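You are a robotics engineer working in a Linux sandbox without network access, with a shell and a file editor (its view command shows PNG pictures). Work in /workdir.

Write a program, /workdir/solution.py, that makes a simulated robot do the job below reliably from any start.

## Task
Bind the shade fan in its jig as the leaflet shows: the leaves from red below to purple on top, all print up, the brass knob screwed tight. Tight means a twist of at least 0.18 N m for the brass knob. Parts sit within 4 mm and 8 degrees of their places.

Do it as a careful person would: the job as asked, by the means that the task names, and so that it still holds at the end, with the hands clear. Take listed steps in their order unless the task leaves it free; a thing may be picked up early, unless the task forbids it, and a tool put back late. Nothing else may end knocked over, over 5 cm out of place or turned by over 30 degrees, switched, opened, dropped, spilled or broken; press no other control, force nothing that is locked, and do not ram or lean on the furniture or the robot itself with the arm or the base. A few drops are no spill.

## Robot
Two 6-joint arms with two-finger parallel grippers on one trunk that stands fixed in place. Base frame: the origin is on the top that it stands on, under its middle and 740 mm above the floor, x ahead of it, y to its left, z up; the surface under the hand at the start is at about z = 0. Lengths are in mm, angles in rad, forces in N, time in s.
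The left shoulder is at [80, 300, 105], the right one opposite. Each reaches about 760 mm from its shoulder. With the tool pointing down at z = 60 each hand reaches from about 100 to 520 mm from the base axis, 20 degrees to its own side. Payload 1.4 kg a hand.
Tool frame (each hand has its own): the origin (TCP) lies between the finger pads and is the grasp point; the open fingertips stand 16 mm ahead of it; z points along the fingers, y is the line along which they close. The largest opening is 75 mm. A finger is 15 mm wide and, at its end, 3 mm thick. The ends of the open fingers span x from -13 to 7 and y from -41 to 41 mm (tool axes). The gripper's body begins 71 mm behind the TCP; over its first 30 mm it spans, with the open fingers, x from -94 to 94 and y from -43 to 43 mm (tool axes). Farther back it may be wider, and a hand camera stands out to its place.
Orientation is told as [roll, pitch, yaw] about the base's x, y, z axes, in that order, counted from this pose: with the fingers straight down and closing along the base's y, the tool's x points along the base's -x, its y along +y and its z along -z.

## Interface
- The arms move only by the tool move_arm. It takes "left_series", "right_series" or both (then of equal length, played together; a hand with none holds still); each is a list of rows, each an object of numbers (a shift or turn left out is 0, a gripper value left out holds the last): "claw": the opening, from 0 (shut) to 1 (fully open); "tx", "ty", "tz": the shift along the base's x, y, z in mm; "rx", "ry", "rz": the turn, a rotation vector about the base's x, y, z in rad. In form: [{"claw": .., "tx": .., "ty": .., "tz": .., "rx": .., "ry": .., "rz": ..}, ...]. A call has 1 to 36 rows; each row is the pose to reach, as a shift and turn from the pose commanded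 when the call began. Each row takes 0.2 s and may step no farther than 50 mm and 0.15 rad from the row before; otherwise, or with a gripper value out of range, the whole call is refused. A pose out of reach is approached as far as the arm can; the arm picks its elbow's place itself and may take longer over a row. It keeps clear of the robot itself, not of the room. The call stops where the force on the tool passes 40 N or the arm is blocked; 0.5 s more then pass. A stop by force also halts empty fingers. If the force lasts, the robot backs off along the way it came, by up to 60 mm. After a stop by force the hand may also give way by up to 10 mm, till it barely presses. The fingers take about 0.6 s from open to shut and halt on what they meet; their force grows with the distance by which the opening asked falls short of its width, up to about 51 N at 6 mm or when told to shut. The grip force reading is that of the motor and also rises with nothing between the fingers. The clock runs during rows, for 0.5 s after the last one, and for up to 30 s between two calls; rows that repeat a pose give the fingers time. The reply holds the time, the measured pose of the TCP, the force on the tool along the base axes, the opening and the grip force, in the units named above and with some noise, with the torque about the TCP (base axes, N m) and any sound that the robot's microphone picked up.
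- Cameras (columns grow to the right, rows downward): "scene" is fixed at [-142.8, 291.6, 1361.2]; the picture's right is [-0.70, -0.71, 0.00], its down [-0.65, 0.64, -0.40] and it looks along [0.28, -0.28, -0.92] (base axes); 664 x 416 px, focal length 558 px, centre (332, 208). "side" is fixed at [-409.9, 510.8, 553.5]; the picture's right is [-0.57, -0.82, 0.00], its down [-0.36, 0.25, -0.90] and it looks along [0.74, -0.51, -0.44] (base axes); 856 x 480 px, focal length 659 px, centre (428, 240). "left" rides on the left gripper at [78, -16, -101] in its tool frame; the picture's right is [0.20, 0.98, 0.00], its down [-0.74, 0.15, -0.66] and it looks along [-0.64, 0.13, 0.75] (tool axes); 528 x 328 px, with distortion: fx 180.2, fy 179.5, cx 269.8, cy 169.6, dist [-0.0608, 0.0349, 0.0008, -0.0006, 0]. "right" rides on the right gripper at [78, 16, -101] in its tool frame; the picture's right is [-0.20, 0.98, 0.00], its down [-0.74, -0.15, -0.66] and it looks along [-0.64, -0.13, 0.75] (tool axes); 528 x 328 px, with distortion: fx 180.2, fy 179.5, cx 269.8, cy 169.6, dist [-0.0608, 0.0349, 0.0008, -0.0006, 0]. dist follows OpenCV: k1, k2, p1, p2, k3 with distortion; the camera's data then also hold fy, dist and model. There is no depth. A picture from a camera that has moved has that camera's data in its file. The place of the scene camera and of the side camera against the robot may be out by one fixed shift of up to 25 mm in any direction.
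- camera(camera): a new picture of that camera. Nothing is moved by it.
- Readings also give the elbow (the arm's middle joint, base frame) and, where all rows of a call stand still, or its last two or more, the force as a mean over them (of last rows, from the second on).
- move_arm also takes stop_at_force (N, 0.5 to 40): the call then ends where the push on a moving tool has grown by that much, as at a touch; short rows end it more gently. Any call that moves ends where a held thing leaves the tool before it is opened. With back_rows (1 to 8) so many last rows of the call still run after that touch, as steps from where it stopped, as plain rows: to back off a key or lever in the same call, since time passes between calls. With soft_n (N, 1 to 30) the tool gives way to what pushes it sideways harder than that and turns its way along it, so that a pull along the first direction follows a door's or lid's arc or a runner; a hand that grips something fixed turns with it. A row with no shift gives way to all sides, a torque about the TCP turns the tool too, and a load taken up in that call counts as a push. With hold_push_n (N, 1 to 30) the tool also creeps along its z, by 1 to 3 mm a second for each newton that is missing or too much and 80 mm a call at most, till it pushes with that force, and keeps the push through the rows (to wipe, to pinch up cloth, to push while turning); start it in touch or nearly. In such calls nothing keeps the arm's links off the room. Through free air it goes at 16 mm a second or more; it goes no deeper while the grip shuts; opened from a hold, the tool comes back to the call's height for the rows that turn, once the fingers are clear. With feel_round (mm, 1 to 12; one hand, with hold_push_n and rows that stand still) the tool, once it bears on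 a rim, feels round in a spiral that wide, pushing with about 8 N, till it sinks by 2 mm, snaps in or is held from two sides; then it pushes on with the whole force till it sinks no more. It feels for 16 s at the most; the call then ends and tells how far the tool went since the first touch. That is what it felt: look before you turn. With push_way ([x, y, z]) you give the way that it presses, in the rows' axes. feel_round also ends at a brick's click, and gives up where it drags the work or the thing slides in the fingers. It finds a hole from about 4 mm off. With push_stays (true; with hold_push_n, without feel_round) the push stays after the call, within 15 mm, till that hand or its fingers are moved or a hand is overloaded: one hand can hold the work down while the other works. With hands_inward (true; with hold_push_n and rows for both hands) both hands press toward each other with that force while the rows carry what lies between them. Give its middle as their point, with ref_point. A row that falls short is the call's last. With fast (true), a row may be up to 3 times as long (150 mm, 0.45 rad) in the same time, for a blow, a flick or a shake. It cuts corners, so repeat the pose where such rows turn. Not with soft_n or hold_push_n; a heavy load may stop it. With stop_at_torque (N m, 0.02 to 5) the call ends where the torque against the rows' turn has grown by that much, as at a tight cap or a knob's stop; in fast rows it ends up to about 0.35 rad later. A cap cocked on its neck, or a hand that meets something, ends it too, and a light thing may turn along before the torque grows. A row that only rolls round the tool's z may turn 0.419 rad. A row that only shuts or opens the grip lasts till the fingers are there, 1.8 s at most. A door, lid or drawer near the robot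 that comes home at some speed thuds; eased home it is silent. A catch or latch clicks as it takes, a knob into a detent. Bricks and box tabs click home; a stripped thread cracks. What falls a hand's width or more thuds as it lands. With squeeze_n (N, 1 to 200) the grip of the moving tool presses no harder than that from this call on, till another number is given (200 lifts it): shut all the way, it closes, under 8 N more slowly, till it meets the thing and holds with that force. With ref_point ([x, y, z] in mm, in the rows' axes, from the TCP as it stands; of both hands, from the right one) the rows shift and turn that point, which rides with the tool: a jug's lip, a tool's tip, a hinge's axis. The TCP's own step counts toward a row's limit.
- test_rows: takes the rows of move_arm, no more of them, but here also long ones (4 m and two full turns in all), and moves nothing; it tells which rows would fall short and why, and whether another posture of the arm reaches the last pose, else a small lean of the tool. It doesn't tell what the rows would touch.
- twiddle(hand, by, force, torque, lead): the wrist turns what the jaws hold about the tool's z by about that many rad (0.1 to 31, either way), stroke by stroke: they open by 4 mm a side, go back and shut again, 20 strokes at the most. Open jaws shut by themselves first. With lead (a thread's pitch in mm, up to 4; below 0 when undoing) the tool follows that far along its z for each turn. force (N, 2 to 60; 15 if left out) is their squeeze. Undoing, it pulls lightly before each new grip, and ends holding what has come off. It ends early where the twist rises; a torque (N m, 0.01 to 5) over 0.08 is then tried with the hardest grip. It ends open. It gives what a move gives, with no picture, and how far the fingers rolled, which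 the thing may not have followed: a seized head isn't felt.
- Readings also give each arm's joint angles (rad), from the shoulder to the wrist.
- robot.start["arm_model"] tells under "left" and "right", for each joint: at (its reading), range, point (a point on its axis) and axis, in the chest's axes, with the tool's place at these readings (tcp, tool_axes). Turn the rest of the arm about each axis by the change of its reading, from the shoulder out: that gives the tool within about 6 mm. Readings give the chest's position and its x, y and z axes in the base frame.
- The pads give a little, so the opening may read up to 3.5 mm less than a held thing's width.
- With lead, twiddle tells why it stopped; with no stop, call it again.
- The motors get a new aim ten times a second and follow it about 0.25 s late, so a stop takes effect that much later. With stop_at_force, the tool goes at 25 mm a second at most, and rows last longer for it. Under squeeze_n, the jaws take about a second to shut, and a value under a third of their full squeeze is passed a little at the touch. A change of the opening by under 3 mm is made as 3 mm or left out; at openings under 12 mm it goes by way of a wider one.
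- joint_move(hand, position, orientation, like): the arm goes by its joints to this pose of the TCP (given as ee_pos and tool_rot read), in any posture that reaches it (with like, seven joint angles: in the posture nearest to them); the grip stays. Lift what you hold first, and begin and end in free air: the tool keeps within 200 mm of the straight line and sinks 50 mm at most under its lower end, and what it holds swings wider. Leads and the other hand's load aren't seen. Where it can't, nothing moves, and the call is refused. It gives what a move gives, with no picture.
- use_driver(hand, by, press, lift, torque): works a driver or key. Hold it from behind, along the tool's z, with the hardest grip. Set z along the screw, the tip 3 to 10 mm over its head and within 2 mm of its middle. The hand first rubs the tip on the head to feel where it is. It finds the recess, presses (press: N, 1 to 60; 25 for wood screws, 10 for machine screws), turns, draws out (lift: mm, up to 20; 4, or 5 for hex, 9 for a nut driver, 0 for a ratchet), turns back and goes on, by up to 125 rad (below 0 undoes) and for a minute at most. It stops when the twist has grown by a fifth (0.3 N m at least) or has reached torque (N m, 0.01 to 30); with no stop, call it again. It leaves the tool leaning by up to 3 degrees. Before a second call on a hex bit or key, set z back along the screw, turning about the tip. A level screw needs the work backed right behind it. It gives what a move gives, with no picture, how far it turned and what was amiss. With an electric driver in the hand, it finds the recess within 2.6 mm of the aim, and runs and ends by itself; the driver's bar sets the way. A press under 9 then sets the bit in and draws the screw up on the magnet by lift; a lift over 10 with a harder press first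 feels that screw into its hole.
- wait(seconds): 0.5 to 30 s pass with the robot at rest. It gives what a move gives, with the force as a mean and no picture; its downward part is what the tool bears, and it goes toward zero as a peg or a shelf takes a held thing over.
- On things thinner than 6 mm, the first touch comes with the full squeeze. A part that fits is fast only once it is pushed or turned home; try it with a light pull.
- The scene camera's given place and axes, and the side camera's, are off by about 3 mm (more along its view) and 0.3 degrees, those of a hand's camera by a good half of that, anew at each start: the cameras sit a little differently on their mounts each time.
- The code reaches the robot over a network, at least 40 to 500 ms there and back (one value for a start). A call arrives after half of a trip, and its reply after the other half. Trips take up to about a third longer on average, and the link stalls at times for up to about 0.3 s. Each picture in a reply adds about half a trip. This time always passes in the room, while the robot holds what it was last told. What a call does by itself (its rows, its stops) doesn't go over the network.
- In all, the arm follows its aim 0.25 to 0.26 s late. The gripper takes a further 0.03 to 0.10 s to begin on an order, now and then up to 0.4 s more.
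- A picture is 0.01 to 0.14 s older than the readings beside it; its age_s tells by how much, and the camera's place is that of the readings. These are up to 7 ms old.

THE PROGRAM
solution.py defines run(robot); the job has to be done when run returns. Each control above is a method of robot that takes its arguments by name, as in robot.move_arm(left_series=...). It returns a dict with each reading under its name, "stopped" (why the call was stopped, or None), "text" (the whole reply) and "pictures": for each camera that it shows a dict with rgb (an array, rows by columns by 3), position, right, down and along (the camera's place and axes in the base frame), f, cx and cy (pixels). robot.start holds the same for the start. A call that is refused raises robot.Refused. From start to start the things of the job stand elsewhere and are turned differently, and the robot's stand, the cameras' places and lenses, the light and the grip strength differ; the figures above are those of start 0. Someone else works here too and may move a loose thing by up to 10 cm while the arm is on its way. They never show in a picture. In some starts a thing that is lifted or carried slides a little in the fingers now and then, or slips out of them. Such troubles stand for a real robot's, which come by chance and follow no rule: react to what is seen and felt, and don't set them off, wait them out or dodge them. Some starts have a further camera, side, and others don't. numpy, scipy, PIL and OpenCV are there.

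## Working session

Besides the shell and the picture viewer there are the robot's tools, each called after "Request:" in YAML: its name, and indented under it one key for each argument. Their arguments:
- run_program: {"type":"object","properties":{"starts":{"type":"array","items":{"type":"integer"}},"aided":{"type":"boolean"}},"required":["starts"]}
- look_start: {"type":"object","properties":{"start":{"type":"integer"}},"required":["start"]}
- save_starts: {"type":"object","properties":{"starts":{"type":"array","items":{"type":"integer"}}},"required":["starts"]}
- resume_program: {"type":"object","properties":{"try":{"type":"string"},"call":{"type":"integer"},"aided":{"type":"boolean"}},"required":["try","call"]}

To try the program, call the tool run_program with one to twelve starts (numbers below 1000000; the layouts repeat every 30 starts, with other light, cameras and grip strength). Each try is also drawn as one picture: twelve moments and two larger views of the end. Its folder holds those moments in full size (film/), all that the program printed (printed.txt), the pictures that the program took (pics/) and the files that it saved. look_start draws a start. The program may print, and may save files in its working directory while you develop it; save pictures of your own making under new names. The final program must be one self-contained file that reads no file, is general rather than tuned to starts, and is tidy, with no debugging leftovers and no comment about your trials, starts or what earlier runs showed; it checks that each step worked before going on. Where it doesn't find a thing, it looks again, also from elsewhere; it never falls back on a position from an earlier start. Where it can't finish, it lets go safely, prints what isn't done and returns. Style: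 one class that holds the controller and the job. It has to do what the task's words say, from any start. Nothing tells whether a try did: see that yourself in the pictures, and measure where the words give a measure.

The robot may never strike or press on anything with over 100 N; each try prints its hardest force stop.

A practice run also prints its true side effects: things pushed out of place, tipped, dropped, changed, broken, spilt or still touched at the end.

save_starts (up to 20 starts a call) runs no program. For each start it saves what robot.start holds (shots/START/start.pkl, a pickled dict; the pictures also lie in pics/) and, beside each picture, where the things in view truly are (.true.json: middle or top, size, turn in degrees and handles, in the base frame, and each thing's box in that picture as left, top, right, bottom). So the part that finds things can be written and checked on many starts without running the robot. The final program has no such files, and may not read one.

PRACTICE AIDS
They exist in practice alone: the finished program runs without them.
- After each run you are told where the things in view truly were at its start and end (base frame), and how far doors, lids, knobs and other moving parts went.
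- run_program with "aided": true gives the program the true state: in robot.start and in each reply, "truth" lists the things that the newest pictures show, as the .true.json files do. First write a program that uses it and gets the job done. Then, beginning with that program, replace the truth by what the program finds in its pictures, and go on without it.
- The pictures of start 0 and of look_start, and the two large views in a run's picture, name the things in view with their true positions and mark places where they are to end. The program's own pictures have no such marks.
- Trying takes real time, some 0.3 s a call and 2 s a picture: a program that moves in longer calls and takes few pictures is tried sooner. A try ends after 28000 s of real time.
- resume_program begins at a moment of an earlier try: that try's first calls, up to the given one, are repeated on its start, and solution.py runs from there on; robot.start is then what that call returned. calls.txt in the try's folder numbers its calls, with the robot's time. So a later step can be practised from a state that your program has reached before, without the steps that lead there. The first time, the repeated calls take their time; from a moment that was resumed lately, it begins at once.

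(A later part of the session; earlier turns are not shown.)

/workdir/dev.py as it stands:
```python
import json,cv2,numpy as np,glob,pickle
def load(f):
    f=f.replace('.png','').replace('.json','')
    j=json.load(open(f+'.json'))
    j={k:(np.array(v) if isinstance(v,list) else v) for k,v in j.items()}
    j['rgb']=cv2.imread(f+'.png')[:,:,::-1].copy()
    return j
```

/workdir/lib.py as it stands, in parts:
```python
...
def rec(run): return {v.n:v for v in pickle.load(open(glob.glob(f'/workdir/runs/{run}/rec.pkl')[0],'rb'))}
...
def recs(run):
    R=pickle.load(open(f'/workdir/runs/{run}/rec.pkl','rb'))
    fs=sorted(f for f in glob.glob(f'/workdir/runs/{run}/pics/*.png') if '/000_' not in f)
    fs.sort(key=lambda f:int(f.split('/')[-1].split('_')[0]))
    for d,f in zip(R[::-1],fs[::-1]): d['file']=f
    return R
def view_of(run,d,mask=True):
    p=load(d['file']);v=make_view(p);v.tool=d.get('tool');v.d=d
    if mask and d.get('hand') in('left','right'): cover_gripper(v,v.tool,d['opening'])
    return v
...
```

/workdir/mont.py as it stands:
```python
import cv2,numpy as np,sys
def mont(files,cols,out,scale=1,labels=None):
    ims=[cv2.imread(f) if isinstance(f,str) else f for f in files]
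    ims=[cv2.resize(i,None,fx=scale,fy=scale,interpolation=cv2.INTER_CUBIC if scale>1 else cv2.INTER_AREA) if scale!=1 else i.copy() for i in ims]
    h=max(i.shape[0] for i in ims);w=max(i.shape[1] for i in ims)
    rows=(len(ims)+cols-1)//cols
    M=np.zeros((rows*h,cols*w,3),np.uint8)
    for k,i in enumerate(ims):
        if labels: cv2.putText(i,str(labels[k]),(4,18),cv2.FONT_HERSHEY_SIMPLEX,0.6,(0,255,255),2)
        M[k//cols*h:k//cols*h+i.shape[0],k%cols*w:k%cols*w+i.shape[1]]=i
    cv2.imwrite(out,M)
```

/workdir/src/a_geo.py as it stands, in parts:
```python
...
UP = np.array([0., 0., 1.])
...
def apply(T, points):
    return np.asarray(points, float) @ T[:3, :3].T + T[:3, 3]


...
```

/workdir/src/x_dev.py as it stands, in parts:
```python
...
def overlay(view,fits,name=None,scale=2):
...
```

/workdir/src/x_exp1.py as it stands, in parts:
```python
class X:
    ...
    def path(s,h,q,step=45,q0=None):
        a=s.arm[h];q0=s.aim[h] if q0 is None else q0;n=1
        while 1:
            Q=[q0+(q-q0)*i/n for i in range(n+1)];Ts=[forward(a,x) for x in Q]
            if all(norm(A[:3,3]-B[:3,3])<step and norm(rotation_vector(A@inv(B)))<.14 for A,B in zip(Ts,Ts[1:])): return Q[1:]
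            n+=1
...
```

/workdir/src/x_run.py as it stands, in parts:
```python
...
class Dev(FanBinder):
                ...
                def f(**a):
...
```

```bash
cd /workdir && awk '/BEGIN knob/{f=1} f' runs/025_start23/log.txt | grep -E "KNOB|TIGHTEN|TROUBLE|END|twist|BEGIN|STOPPED|STROKE" | cut -c1-200 | tail -42; echo; grep -E "TROUBLE" -B8 runs/025_start14/log.txt | cut -c1-170 | tail -14
```

```text
770 1272    twist 0.08 J6 1.12
770 1272   END [-0.02, -0.03, 0.08] [0.1, 0.8, 1.5] 26.90
773 1278 KNOB 1.84 turns 29.70 TRUE [299.0, -203.0, 65.0] -161.0 tilt 0 z [59.0, 72.0] TRUE [242.0, -172.0, 32.0] 150.0 tilt 0 z [0.0, 64.0]
776 1288    twist 0.05 J6 1.11
776 1288    twist 0.05 J6 1.11
776 1288   END [-0.01, 0.0, 0.05] [1.4, -0.8, 1.7] 26.90
779 1294 KNOB 1.70 turns 32.40 TRUE [299.0, -203.0, 65.0] 49.0 tilt 0 z [58.0, 71.0] TRUE [242.0, -172.0, 32.0] 150.0 tilt 0 z [0.0, 64.0]
782 1305    twist 0.14 J6 1.10
782 1305    twist 0.14 J6 1.10
782 1305   END [-0.05, -0.13, 0.14] [0.3, 0.7, 1.6] 26.90
785 1311 KNOB 0.97 turns 35.10 TRUE [299.0, -203.0, 64.0] -101.0 tilt 0 z [58.0, 71.0] TRUE [242.0, -172.0, 32.0] 150.0 tilt 0 z [0.0, 64.0]
788 1322    twist 0.09 J6 1.11
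788 1322    twist 0.09 J6 1.11
788 1322   END [-0.05, -0.06, 0.09] [1.2, -0.5, 2.8] 26.90
791 1328 KNOB 0.81 turns 37.80 TRUE [299.0, -203.0, 64.0] 113.0 tilt 0 z [58.0, 71.0] TRUE [242.0, -172.0, 32.0] 150.0 tilt 0 z [0.0, 64.0]
794 1333 STOPPED move_arm stopped in row 21 (right hand): the held thing left the tool; the commanded pose is now the measured one
794 1339    twist -0.01 J6 1.11
794 1339   END [-0.03, 0.0, -0.01] [0.1, 0.2, 0.0] 0.00
797 1345 KNOB -0.14 turns 40.50 TRUE [296.0, -204.0, 64.0] 16.0 tilt 0 z [58.0, 71.0] TRUE [242.0, -172.0, 32.0] 150.0 tilt 0 z [0.0, 64.0]
799 1350   END [0.03, -0.08, 0.07] [-0.3, 0.1, 0.4] 23.70
802 1352 KNOB -1.13 turns 40.50 TRUE [298.0, -205.0, 64.0] 10.0 tilt 0 z [57.0, 71.0] TRUE [242.0, -172.0, 32.0] 150.0 tilt 0 z [0.0, 64.0]
805 1356 STOPPED move_arm stopped in row 4 (right hand): the torque grew by the amount asked; the commanded pose is now the measured one
806 1359    twist 0.17 J6 -1.13
807 1360    twist 0.28 J6 -1.12
808 1361    twist 0.30 J6 -1.11
809 1361 STOPPED move_arm stopped in row 3 (right hand): the held thing left the tool; the commanded pose is now the measured one
809 1363 TROUBLE knob RuntimeError('the arm stopped: stopped in row 3 (right hand): the held thing left the tool; the commanded pose is now the measured one') @ ['screw_knob', 'tighten', 'tighten', 'p
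810 1364   END [0.04, -0.02, 0.0] [0.5, -0.5, 0.4] 0.00
815 1370 BEGIN knob
835 1385 STROKE 21 [array([0., 0., 0.]), array([ 1.7, -3.9,  1. ]), array([ 2.2, -7.6,  1.4]), array([  1.6, -11.2,   1.1]), array([ -0.1, -14.7,   0. ])]
836 1385 KNOB -0.24 turns 40.50 TRUE [298.0, -205.0, 64.0] 13.0 tilt 0 z [58.0, 71.0] TRUE [242.0, -172.0, 32.0] 150.0 tilt 0 z [0.0, 64.0]
839 1391 STOPPED move_arm stopped in row 10 (right hand): the held thing left the tool; the commanded pose is now the measured one
839 1394    twist 0.03 J6 -0.29
839 1394   END [0.03, -0.01, 0.03] [-0.1, 0.9, -0.9] 11.50
842 1397 KNOB -0.94 turns 41.58 TRUE [296.0, -205.0, 64.0] 9.0 tilt 0 z [57.0, 71.0] TRUE [242.0, -172.0, 32.0] 150.0 tilt 0 z [0.0, 64.0]
845 1402 STOPPED move_arm stopped in row 3 (right hand): the torque grew by the amount asked; the commanded pose is now the measured one
846 1404    twist 0.03 J6 -1.24
847 1405    twist 0.11 J6 -1.24
848 1406    twist 0.34 J6 -1.23
848 1406 TIGHTEN True 0.34 26.90 0.04 [-0.06, -0.1, 0.0] [0.02, -0.05, 0.34]
848 1406   END [0.02, -0.05, 0.34] [-1.3, -1.4, 0.2] 26.90
851 1409 KNOB -1.23 turns 41.58 TRUE [297.0, -205.0, 64.0] 9.0 tilt 0 z [58.0, 71.0] TRUE [242.0, -172.0, 32.0] 150.0 tilt 0 z [0.0, 64.0]

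560 972       fit jig [ 314.5 -127.6    0.5    1.    -0.9   87.1] d [-6.1  1.6 -0.1  0.2  1.8  0.4] 114 0.60 0.58
560 972       fit jig [ 314.5 -128.4    0.5    1.    -0.8   87.1] d [-0.8  0.   0.1  0.   0.   0. ] 122 0.62 0.60
560 972       fit jig [ 315.4 -120.1   -0.8    2.3    1.3  -93. ] d [-1.3 -1.1 -1.8  3.2 -1.3  0.3] 122 0.61 0.60
560 972       fit jig [ 315.4 -120.2   -0.9    2.3    1.2  -93. ] d [ 0.   0.  -0.1  0.  -0.1 -0. ] 121 0.61 0.59
560 972       fit jig [ 312.6 -166.2   -0.4    0.7   -1.    87.1] d [-0.8  1.3  0.8 -0.2  1.6  0.4] 107 0.54 0.46
560 972       fit jig [ 312.6 -166.2   -0.4    0.7   -1.    87.1] d [-0. -0.  0. -0.  0. -0.] 110 0.54 0.46
560 972       fit jig [ 313.3 -161.4   -1.5    2.7    1.1  -92.8] d [-4.  -0.9 -0.5  3.5 -1.6  0.5] 116 0.56 0.48
560 972       fit jig [ 313.3 -161.4   -1.4    2.7    1.   -92.8] d [-0.   0.   0.   0.  -0.1 -0. ] 115 0.56 0.48
560 972 TROUBLE knob RuntimeError('the jig is not where it was') @ ['screw_knob', 'survey_stroke', 'survey_stroke', 'refind']
```

```bash
cd /workdir && for r in runs/025_*; do echo $r; grep -E "TIGHTEN" $r/log.txt | cut -c1-150 | tail -3;  grep -E " KNOB " $r/log.txt | tail -1 | cut -c1-120; done
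```

```text
runs/025_start11
817 1235 TIGHTEN False 0.35 26.20 0.50 [0.04, -0.02, -0.02] [-0.1, 0.01, 0.29]
831 1252 TIGHTEN True 0.35 26.40 0.11 [-0.05, 0.02, -0.02] [-0.09, 0.06, 0.36]
834 1254 KNOB -0.10 turns 38.34 TRUE [304.0, -57.0, 64.0] 76.0 tilt 0 z [58.0, 71.0] TRUE [305.0, -120.0, 32.0] -90.0 ti
runs/025_start14
693 1280 TIGHTEN False 0.33 26.40 0.28 [0.0, -0.01, -0.04] [-0.05, 0.04, 0.13]
704 1297 TIGHTEN True 0.33 26.90 0.05 [-0.04, 0.07, -0.03] [-0.01, 0.07, 0.39]
707 1300 KNOB -0.35 turns 38.21 TRUE [306.0, -212.0, 64.0] -27.0 tilt 0 z [58.0, 71.0] TRUE [309.0, -148.0, 32.0] 88.0 t
runs/025_start16
636 1250 TIGHTEN False 0.34 26.20 0.29 [0.01, 0.0, -0.02] [-0.07, 0.02, 0.22]
651 1274 TIGHTEN True 0.34 27.00 0.12 [-0.04, 0.03, 0.02] [-0.05, -0.01, 0.36]
654 1276 KNOB 2.83 turns 38.07 TRUE [291.0, -193.0, 64.0] -87.0 tilt 0 z [58.0, 71.0] TRUE [281.0, -131.0, 32.0] 100.0 t
runs/025_start17
662 1068 TIGHTEN False 0.33 26.20 0.31 [-0.1, 0.01, -0.04] [-0.11, 0.03, 0.33]
673 1082 TIGHTEN True 0.33 26.80 0.05 [0.03, 0.01, 0.02] [-0.01, 0.03, 0.36]
676 1085 KNOB -0.96 turns 37.26 TRUE [305.0, -57.0, 64.0] 146.0 tilt 0 z [58.0, 71.0] TRUE [305.0, -120.0, 32.0] -90.0 t
runs/025_start19
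849 1207 TIGHTEN False 0.33 26.40 0.32 [-0.03, -0.01, 0.02] [-0.07, 0.24, 0.29]
859 1220 TIGHTEN True 0.33 27.00 0.03 [0.0, -0.1, 0.01] [-0.06, 0.18, 0.37]
862 1222 KNOB 1.33 turns 38.21 TRUE [274.0, -159.0, 64.0] 165.0 tilt 0 z [58.0, 71.0] TRUE [211.0, -166.0, 32.0] -173.0 
runs/025_start20
1192 1752 TIGHTEN False 0.34 26.30 0.35 [-0.02, -0.01, -0.01] [0.0, 0.01, 0.32]
1210 1784 TIGHTEN True 0.34 26.80 0.08 [-0.07, -0.02, 0.01] [-0.02, 0.0, 0.34]
1213 1786 KNOB 0.50 turns 43.61 TRUE [290.0, -205.0, 64.0] -87.0 tilt 0 z [58.0, 71.0] TRUE [300.0, -142.0, 32.0] 82.0 t
runs/025_start21
754 1113 TIGHTEN True 0.34 27.00 0.15 [-0.03, 0.01, 0.04] [0.0, -0.01, 0.35]
757 1115 KNOB nan turns 43.20 TRUE [215.0, 334.0, 64.0] 20.0 tilt 0 z [58.0, 71.0] TRUE [252.0, 283.0, 32.0] -53.0 tilt 
runs/025_start22
560 1104 TIGHTEN True 0.34 26.20 0.22 [-0.01, -0.03, 0.01] [0.01, 0.0, 0.34]
563 1107 KNOB 2.59 turns 39.29 TRUE [306.0, -156.0, 64.0] 109.0 tilt 0 z [58.0, 71.0] TRUE [305.0, -220.0, 32.0] -90.0 t
runs/025_start23
848 1406 TIGHTEN True 0.34 26.90 0.04 [-0.06, -0.1, 0.0] [0.02, -0.05, 0.34]
851 1409 KNOB -1.23 turns 41.58 TRUE [297.0, -205.0, 64.0] 9.0 tilt 0 z [58.0, 71.0] TRUE [242.0, -172.0, 32.0] 150.0 ti
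runs/025_start3
runs/025_start6
652 1317 TIGHTEN False 0.34 26.30 0.31 [0.0, 0.01, 0.02] [-0.07, -0.02, 0.17]
668 1343 TIGHTEN True 0.34 26.60 0.15 [0.01, -0.05, -0.01] [-0.04, 0.0, 0.38]
671 1346 KNOB -0.06 turns 38.21 TRUE [306.0, -57.0, 64.0] -49.0 tilt 0 z [58.0, 71.0] TRUE [305.0, -120.0, 32.0] -90.0 t
runs/025_start8
672 984 TIGHTEN True 0.34 26.50 0.85 [0.01, 0.0, 0.0] [0.02, 0.01, 0.35]
675 986 KNOB 2.46 turns 35.10 TRUE [306.0, -155.0, 64.0] 50.0 tilt 0 z [58.0, 71.0] TRUE [305.0, -220.0, 32.0] -90.0 til
```

```bash
cd /workdir && awk '$1>=540 && $1<=600' runs/025_start14/log.txt | grep -vE "fit knob" | cut -c1-170 | awk '!($1==560 && NR%4)' | head -50; python3 - <<'E'
from lib import *
R=recs('025_start14')
ns=[d['n'] for d in R if 545<d['n']<600]
print(ns)
for d in R:
    if d['n'] in ns: d['fits']=d['fits'][-1:]
D={d['n']:d for d in R}
ims=[]
for n in [k for k in ns if k>=552][:4]:
    v=view_of('025_start14',D[n]);ims.append(overlay(v,[SimpleNamespace(**f) for f in D[n]['fits']],scale=1.3))
mont(ims,2,'v/a.png',labels=[k for k in ns if k>=552][:4])
E
```

```text
540 948       fit jig [ 306.7 -138.5   -1.     0.2   -3.    87. ] d [-0.3  0.1  0.1  0.1 -0.1 -0.1] 194 0.73 0.70
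540 948   watch knob [-1.2  7.3 -0.4] [-66.4   8.6  66.6  -0.4   0.9 -77.4] held [   0.4    4.3   19.3 -179.8    0.8  -90.1] [-2.0, -0.3, 6.1] TRUE [299.0, -214.0, 73.0] 
540 948   TOUCH [-1.4  7.6] [-1.2  7.3 -0.4] 81.55 81.60
542 950       fit jig [ 306.  -138.9   -0.4    0.3   -3.    86.9] d [-0.5  0.6  0.6  0.2 -0.  -0.1] 206 0.77 0.74
542 950   watch knob [-2.3  9.1  3. ] [-67.6  10.4  70.   -1.    1.7 -77.4] held [   0.4    4.4   19.2 -179.8    1.   -90.1] [-1.2, -0.5, -0.6] TRUE [297.0, -215.0, 77.0]
544 954       fit jig [ 307.2 -138.1   -1.6    0.    -2.9   87.2] d [ 0.9 -1.2 -1.2 -0.3  0.1  0.3] 198 0.76 0.75
544 954   watch knob [0.2 0.9 5.1] [-65.    2.2  72.1   0.6  -0.8 -77.5] held [   0.4    4.5   19.  -179.8    1.   -90.1] [0.5, -0.6, 0.0] TRUE [305.0, -212.0, 77.0] -8.0
546 957       fit jig [ 307.3 -138.    -1.6   -0.2   -2.9   87.2] d [ 0.1 -0.1 -0.1 -0.2  0.   0. ] 201 0.78 0.79
546 957   watch knob [0.4 0.  4.2] [-64.8   1.3  71.2   0.3  -0.8 -77.6] held [   0.4    4.5   18.9 -179.8    1.1  -90.1] [0.4, 0.9, -0.6] TRUE [306.0, -212.0, 76.0] -8.0
547 959   DIP 11.70 [-1.2, 0.1, 4.2]
548 959       fit jig [ 306.6 -138.    -1.8   -0.2   -2.8   87.2] d [-0.1  0.7 -0.2  0.   0.1 -0.1] 163 0.72 0.71
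548 959   watch knob [-0.3 -0.5 -2.5] [-65.5   0.8  64.5   0.7   0.9 -77.6] held [   0.5    4.8   18.8 -179.8   -0.2  -90.1] [-1.2, 0.1, 4.2] TRUE [307.0, -212.0, 70.0] -
548 959   TOUCH [-0.3  0.8] [-0.3 -0.5 -2.5] 78.44 78.50
548 959 THREADED knob 16
549 965    OFF [  2.   3. -31.  36.  -9. -14.]  ['fit_in', 'start_knob', 'turn_knob']
550 965       fit jig [ 315.2 -143.5   -0.2    0.8   -2.6   86.7] d [ 0.2  1.1  1.5  1.   0.1 -0.5] 141 0.88 0.88
550 965   END [-0.04, 0.01, 0.05] [1.1, 1.1, 4.9] 26.50
560 972       fit jig [ 314.1 -142.2   -1.     2.4    2.7  -92.6] d [-1.2 -1.2 -0.9  3.2  0.   0.7] 171 0.67 0.60
560 972       fit jig [ 315.4 -120.1   -0.8    2.3    1.3  -93. ] d [-1.3 -1.1 -1.8  3.2 -1.3  0.3] 122 0.61 0.60
560 972       fit jig [ 313.3 -161.4   -1.5    2.7    1.1  -92.8] d [-4.  -0.9 -0.5  3.5 -1.6  0.5] 116 0.56 0.48
566 982       fit jig [ 307.3 -135.5   -1.1    2.6    3.2  -92.6] d [-5.4 -7.2  0.2  0.1  1.8  0.1] 108 0.68 0.44
566 982       fit jig [ 307.2 -135.7   -1.3    1.9    3.5  -92.6] d [ 0.2 -0.  -0.2 -0.6  0.3  0. ] 108 0.68 0.43
566 982       fit jig [ 307.2 -135.6   -1.8   -1.2   -3.    87.4] d [ 5.2  7.3 -0.5  1.3 -1.6  0.1] 150 0.82 0.75
566 982       fit jig [ 307.1 -135.5   -1.3   -1.1   -3.2   87.4] d [ 0.1  0.1  0.5  0.  -0.2  0. ] 148 0.81 0.74
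566 982 LOCATED jig right [ 307.1 -135.5   -1.3   -1.1   -3.2   87.4] TRUE [309.0, -148.0, 32.0] 88.0 tilt 0 z [0.0, 64.0]
566 982 BEGIN knob
569 985 LOCATED knob right [ 306.7 -204.9   59.4   -3.1    2.6 -144.2] TRUE [306.0, -213.0, 70.0] -160.0 tilt 0 z [63.0, 76.0]
569 985       fit jig [ 312.2 -137.9    1.1   -1.5   -3.1   87. ] d [-2.  -5.2  2.5 -0.4  0.1 -0.4] 174 0.83 0.77
569 985       fit jig [ 312.2 -137.9    1.1   -1.5   -3.1   87. ] d [-0. -0.  0. -0.  0. -0.] 174 0.83 0.77
569 985       fit jig [ 312.4 -137.9    2.1    5.8    3.9  -92.9] d [ 2.   5.4  3.4  4.7  0.7 -0.3] 109 0.65 0.40
569 985       fit jig [ 312.9 -136.6   -0.4    6.     5.   -92.6] d [-1.2  0.2 -2.5  0.2  1.1  0.1] 110 0.65 0.40
577 991       fit jig [ 315.6 -140.5    4.    -1.5   -2.7   86.9] d [-2.2 -3.7  2.9  0.   0.4 -0.1] 100 0.83 0.91
577 991       fit jig [ 315.6 -140.5    4.    -1.5   -2.7   86.9] d [-0. -0. -0. -0.  0. -0.] 101 0.83 0.91
577 991       fit jig [ 315.5 -141.1    4.1    1.5    3.4  -93. ] d [2.8 3.6 3.1 0.  0.3 0.1] 91 0.69 0.39
577 991       fit jig [ 315.5 -141.2    4.3    1.5    3.6  -92.9] d [ 0.1 -0.   0.2 -0.1  0.1  0. ] 87 0.71 0.38
579 993       fit jig [ 314.8 -142.     3.9   -1.3   -2.6   86.9] d [-1.5  0.7  0.   0.2  0.1  0.1] 57 0.89 0.75
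581 995       fit jig [ 314.  -140.5    2.    -1.8   -2.8   87.4] d [ 1.4  1.  -1.9 -0.5 -0.2  0.4] 98 0.86 0.77
583 997       fit jig [ 312.6 -138.6    1.8   -1.7   -3.3   87.6] d [ 1.8  1.4 -0.3  0.1 -0.6  0.2] 149 0.79 0.72
585 1000       fit jig [ 310.5 -137.4    0.7   -1.3   -3.5   87.5] d [ 1.1  2.2 -1.1  0.3 -0.2 -0.1] 166 0.86 0.83
587 1002       fit jig [ 308.  -136.3   -0.6   -0.2   -3.5   87.2] d [ 0.8  2.5 -1.2  1.1  0.1 -0.2] 98 0.78 0.72
589 1004       fit jig [ 306.3 -137.2    0.3    0.2   -3.    87.3] d [-0.9  1.7  0.9  0.4  0.5  0.1] 192 0.79 0.64
589 1004 STROKE 21 [array([0., 0., 0.]), array([ 1.9, -0.4, -0.3]), array([ 3.6, -1.2,  0.4]), array([ 5.2, -2.6,  2. ]), array([ 6.6, -4.5,  4.6])]
590 1004       fit jig [ 306.3 -137.2    0.3    0.4   -3.    87.3] d [-0.  -0.   0.   0.2 -0.   0. ] 192 0.78 0.64
590 1004 KNOB 5.03 turns 0.00 TRUE [306.0, -213.0, 70.0] -160.0 tilt 0 z [63.0, 76.0] TRUE [309.0, -148.0, 32.0] 88.0 tilt 0 z [0.0, 64.0]
593 1015    twist 0.06 J6 1.11
593 1015    twist 0.06 J6 1.11
593 1015   END [0.1, -0.02, 0.06] [1.7, 0.2, 1.7] 26.80
596 1022       fit jig [ 305.7 -137.7    0.5    0.3   -2.9   87.4] d [-0.4  0.6  0.2 -0.1  0.1  0. ] 128 0.81 0.71
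596 1022 KNOB 5.10 turns 2.70 TRUE [306.0, -211.0, 69.0] 52.0 tilt 0 z [63.0, 76.0] TRUE [309.0, -148.0, 32.0] 88.0 tilt 0 z [0.0, 64.0]
599 1032    twist -0.02 J6 1.11
[546, 548, 550, 560, 566, 569, 577, 579, 581, 583, 585, 587, 589, 590, 596]
```

View /workdir/v/a.png

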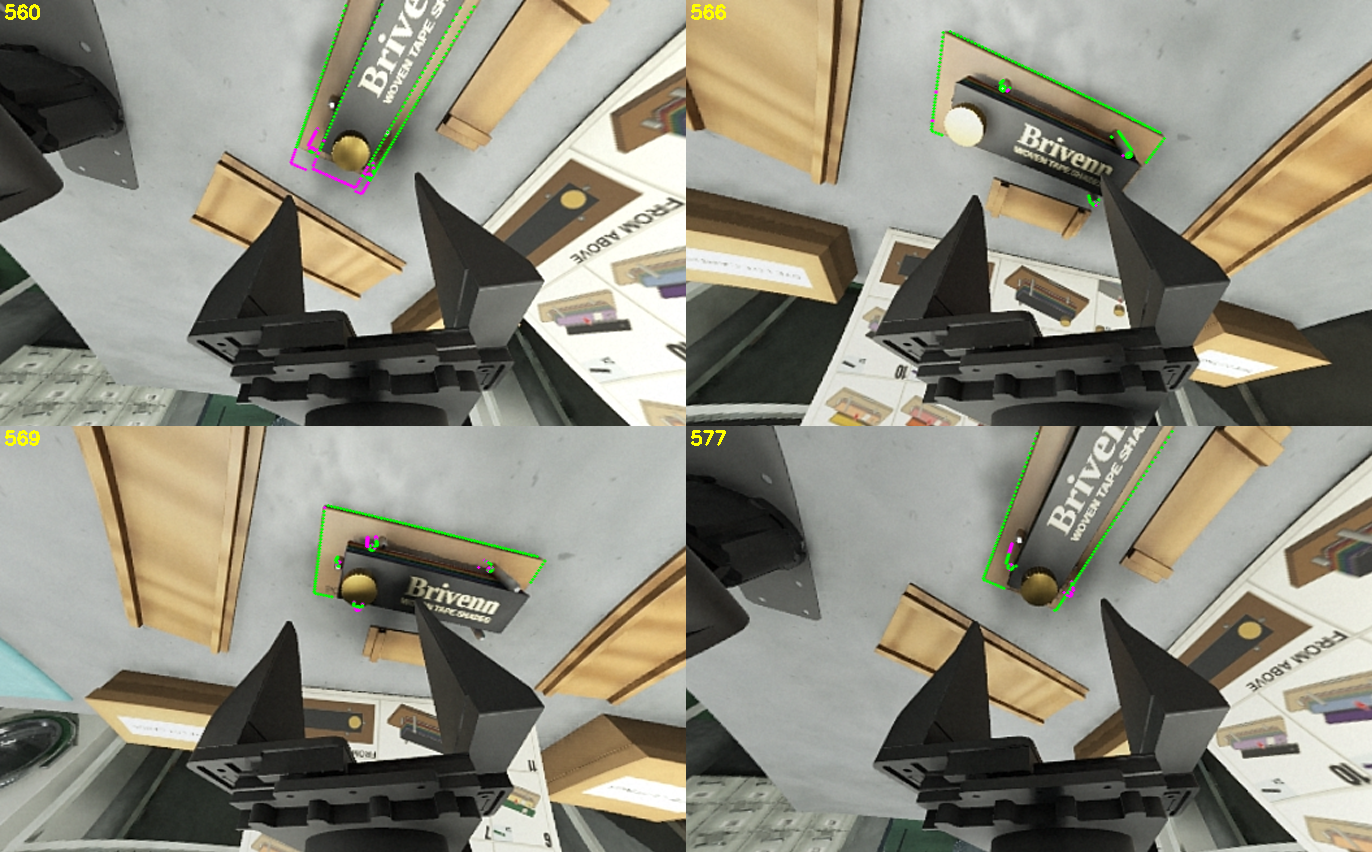

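```bash
cd /workdir && cat > t41.py <<'E'
from lib import *
import re,sys
for run in sorted(sum([[os.path.basename(p) for p in glob.glob(f'runs/{a}*')] for a in sys.argv[1:]],[])):
    try: D={d['n']:d for d in pickle.load(open(f'runs/{run}/rec.pkl','rb'))}
    except Exception: continue
    L=open(f'runs/{run}/log.txt').read().split('\n');G=[];held=None;S=''
    for l in L:
        if 'THREADED knob' in l: held=inv(D[int(l.split()[0])]['held'])
        if 'STROKE' in l: S=l.split('array')[-1]
        if ' KNOB ' in l:
            d=D[int(l.split()[0])];k=[f for f in d['fits'] if f['name']=='knob'][-1]
            t=d['truth'].get('knob',{}).get('centre',[0,0,0])
            G.append(np.r_[apply(inv(d['tool']),k['pose'][:3,3]+UP*6.5),t[2],d['tool'][2,3],t[:2]])
    if len(G)>3:
        G=np.array(G);print(run,'knob in tool',np.median(G[1:-1,:3],0),'sd',G[1:-1,:3].std(0),'last',G[-3,:3],'held',apply(held,(0,0,6.5)) if held is not None else '','wobble',np.ptp(G[:,5:],axis=0),S)
E
python3 t41.py 021 025; awk '$1>=700 && $1<=850' runs/025_start23/log.txt | grep -E "OFF|END" | cut -c1-120 | tail -32
```

```text
021_start1 knob in tool [-1.8  0.4 19.1] sd [0.7 1.1 1.6] last [-0.9  0.7 21.5] held [ 0.7 -1.5 10.6] wobble [1. 1.] ([-8. , -4.4, -0.9])]
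021_start10 knob in tool [-0.3  0.4 18.6] sd [1.  1.7 2.8] last [-0.1 -1.5 22.2] held [ 3.4  0.7 12.1] wobble [2. 2.] ([ 6.2,  4.1, -2.1])]
021_start12 knob in tool [-0.3 -1.3 17.4] sd [1.2 0.9 2.2] last [ 1.1 -0.2 19. ] held [5.9 0.4 8.8] wobble [2. 2.] ([ 1. , -9.5, -0.2])]
021_start13 knob in tool [-0.4 -1.2 18.9] sd [1.  1.4 1.4] last [-0.4 -3.1 20.8] held [ 0.7 -2.1  9.2] wobble [1. 1.] ([-12.4,  -9.3,  -5. ])]
021_start15 knob in tool [-3.6  2.6 18.3] sd [0.6 0.8 1.8] last [-2.8  2.9 21.4] held [ 1.7 -0.3 11.6] wobble [1. 1.] ([ 2.5, -1.8,  2. ])]
021_start18 knob in tool [ 1.1  1.8 17.1] sd [1.9 1.4 2.4] last [ 0.6 -2.6 13.4] held [4.8 1.5 8.8] wobble [1. 2.] ([ 0.6, -0.1, -3.4])]
021_start2 knob in tool [-0.7  5.9 20.4] sd [1.2 0.7 1.4] last [-0.9  5.9 22.7] held [ 3.1  1.2 12. ] wobble [2. 0.] ([-1.8,  5.3, -2.6])]
021_start26 knob in tool [-1.7  0.3 15.7] sd [1.5 0.4 1.5] last [-1.3  0.4 18.2] held [-2.7 -0.4 15.2] wobble [1. 2.] ([ 3.2,  7.4, -4.4])]
025_start11 knob in tool [-0.4 -4.2 16.3] sd [1.3 0.8 1.1] last [ 3.4 -6.2 13.9] held [ 2.  -1.1 11.2] wobble [1. 2.] ([ 6.3,  1. , -0.3])]
025_start14 knob in tool [-0.7  0.4 19.5] sd [0.9 0.7 1.5] last [-0.6 -1.3 21.3] held [ 4.8  0.5 12.3] wobble [1. 2.] ([ 6.6, -4.5,  4.6])]
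025_start16 knob in tool [ 1.3  1.8 19.2] sd [0.9 1.3 1.2] last [ 2.3  0.9 19.8] held [ 4.8 -0.4 10.8] wobble [2. 1.] ([  2.7, -11.1,  -3.8])]
025_start17 knob in tool [-1.5 -1.  18.4] sd [0.8 0.6 1.5] last [-0.2 -0.2 20.9] held [ 2.4 -1.6 16. ] wobble [1. 2.] ([ 0.6, -4.6, -3.6])]
025_start19 knob in tool [-1.3 -0.9 18.7] sd [1.1 0.9 1.9] last [ 2.5 -2.4 21.1] held [ 0.2 -0.3 10.9] wobble [2. 2.] ([ 1.6, -2.6,  0.8])]
025_start20 knob in tool [-1.7  5.  21.2] sd [0.7 0.9 1.2] last [-1.7  6.2 20.9] held [1.5 0.5 9.8] wobble [2. 2.] ([-4.9, -0.9,  1.1])]
025_start21 knob in tool [ 1.1  3.2 18.8] sd [1.3 1.1 1.3] last [ 0.1  5.  19.6] held [ 4.4  1.3 13.1] wobble [3. 1.] ([ 8.2,  3.1, -2.7])]
025_start22 knob in tool [-2.3  2.6 20.2] sd [0.7 0.8 1.8] last [-2.7  1.9 23.5] held [-0.7  0.4 11.6] wobble [2. 2.] ([ 0.1, -2. , -1.3])]
025_start23 knob in tool [ 1.3  1.1 19.5] sd [1.2 1.6 2. ] last [-2.1  4.8 26.4] held [ 1.   1.4 14.1] wobble [3. 2.] ([ -0.1, -14.7,   0. ])]
025_start6 knob in tool [-3.9  1.5 18.4] sd [1.1 0.9 1.5] last [ 0.2 -0.8 18.5] held [ 3.   0.5 12.4] wobble [2. 2.] ([ -5.2, -12. ,  -0.6])]
025_start8 knob in tool [ 0.8 -2.7 19.2] sd [0.7 0.6 1.5] last [ 0.7 -2.3 21.4] held [-0.1 -0.8 12.5] wobble [1. 1.] ([ 9.4, -9.8, -1.7])]
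710 1107    OFF [  8.   4. -24.  38.  19. -17.]  ['fit_in', 'screw_knob', 'turn_knob']
710 1107   END [0.03, 0.03, 0.04] [1.3, -1.7, 3.2] 27.60
716 1124    OFF [  8.  11. -23.  35.  14. -16.]  ['fit_in', 'screw_knob', 'turn_knob']
716 1124   END [0.01, -0.03, 0.05] [-0.2, -0.1, 1.8] 27.60
722 1141    OFF [  9.   8. -21.  31.  14. -12.]  ['fit_in', 'screw_knob', 'turn_knob']
722 1141   END [0.0, 0.02, 0.04] [0.9, -0.7, 4.4] 27.40
728 1157    OFF [  5.   8. -21.  31.  12. -15.]  ['fit_in', 'screw_knob', 'turn_knob']
728 1157   END [-0.04, -0.01, 0.04] [0.5, -0.1, 1.8] 26.90
734 1174   END [-0.03, -0.11, 0.08] [1.5, 0.6, 0.5] 26.90
740 1190   END [-0.02, -0.01, 0.06] [0.0, -0.6, 0.1] 26.90
746 1207   END [0.01, 0.04, 0.06] [1.0, -0.8, 1.0] 26.90
752 1223   END [-0.02, -0.09, 0.06] [0.9, 0.4, 1.2] 26.90
758 1239   END [-0.05, -0.07, 0.08] [0.4, 0.7, -0.2] 26.90
764 1255   END [0.0, -0.11, 0.08] [-0.1, -0.7, 1.7] 26.90
770 1272   END [-0.02, -0.03, 0.08] [0.1, 0.8, 1.5] 26.90
776 1288   END [-0.01, 0.0, 0.05] [1.4, -0.8, 1.7] 26.90
782 1305    OFF [  1.   4.  -6.  15.   7. -30.]  ['fit_in', 'screw_knob', 'turn_knob']
782 1305   END [-0.05, -0.13, 0.14] [0.3, 0.7, 1.6] 26.90
788 1322    OFF [  1.   3.  -5.  15.  12. -27.]  ['fit_in', 'screw_knob', 'turn_knob']
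788 1322   END [-0.05, -0.06, 0.09] [1.2, -0.5, 2.8] 26.90
794 1339   END [-0.03, 0.0, -0.01] [0.1, 0.2, 0.0] 0.00
796 1345    OFF [ 19.  17. -12.  14.  10.  30.]  ['fit_in', 'fit_in', 'screw_knob']
799 1350   END [0.03, -0.08, 0.07] [-0.3, 0.1, 0.4] 23.70
810 1364   END [0.04, -0.02, 0.0] [0.5, -0.5, 0.4] 0.00
839 1394   END [0.03, -0.01, 0.03] [-0.1, 0.9, -0.9] 11.50
848 1406   END [0.02, -0.05, 0.34] [-1.3, -1.4, 0.2] 26.90
```

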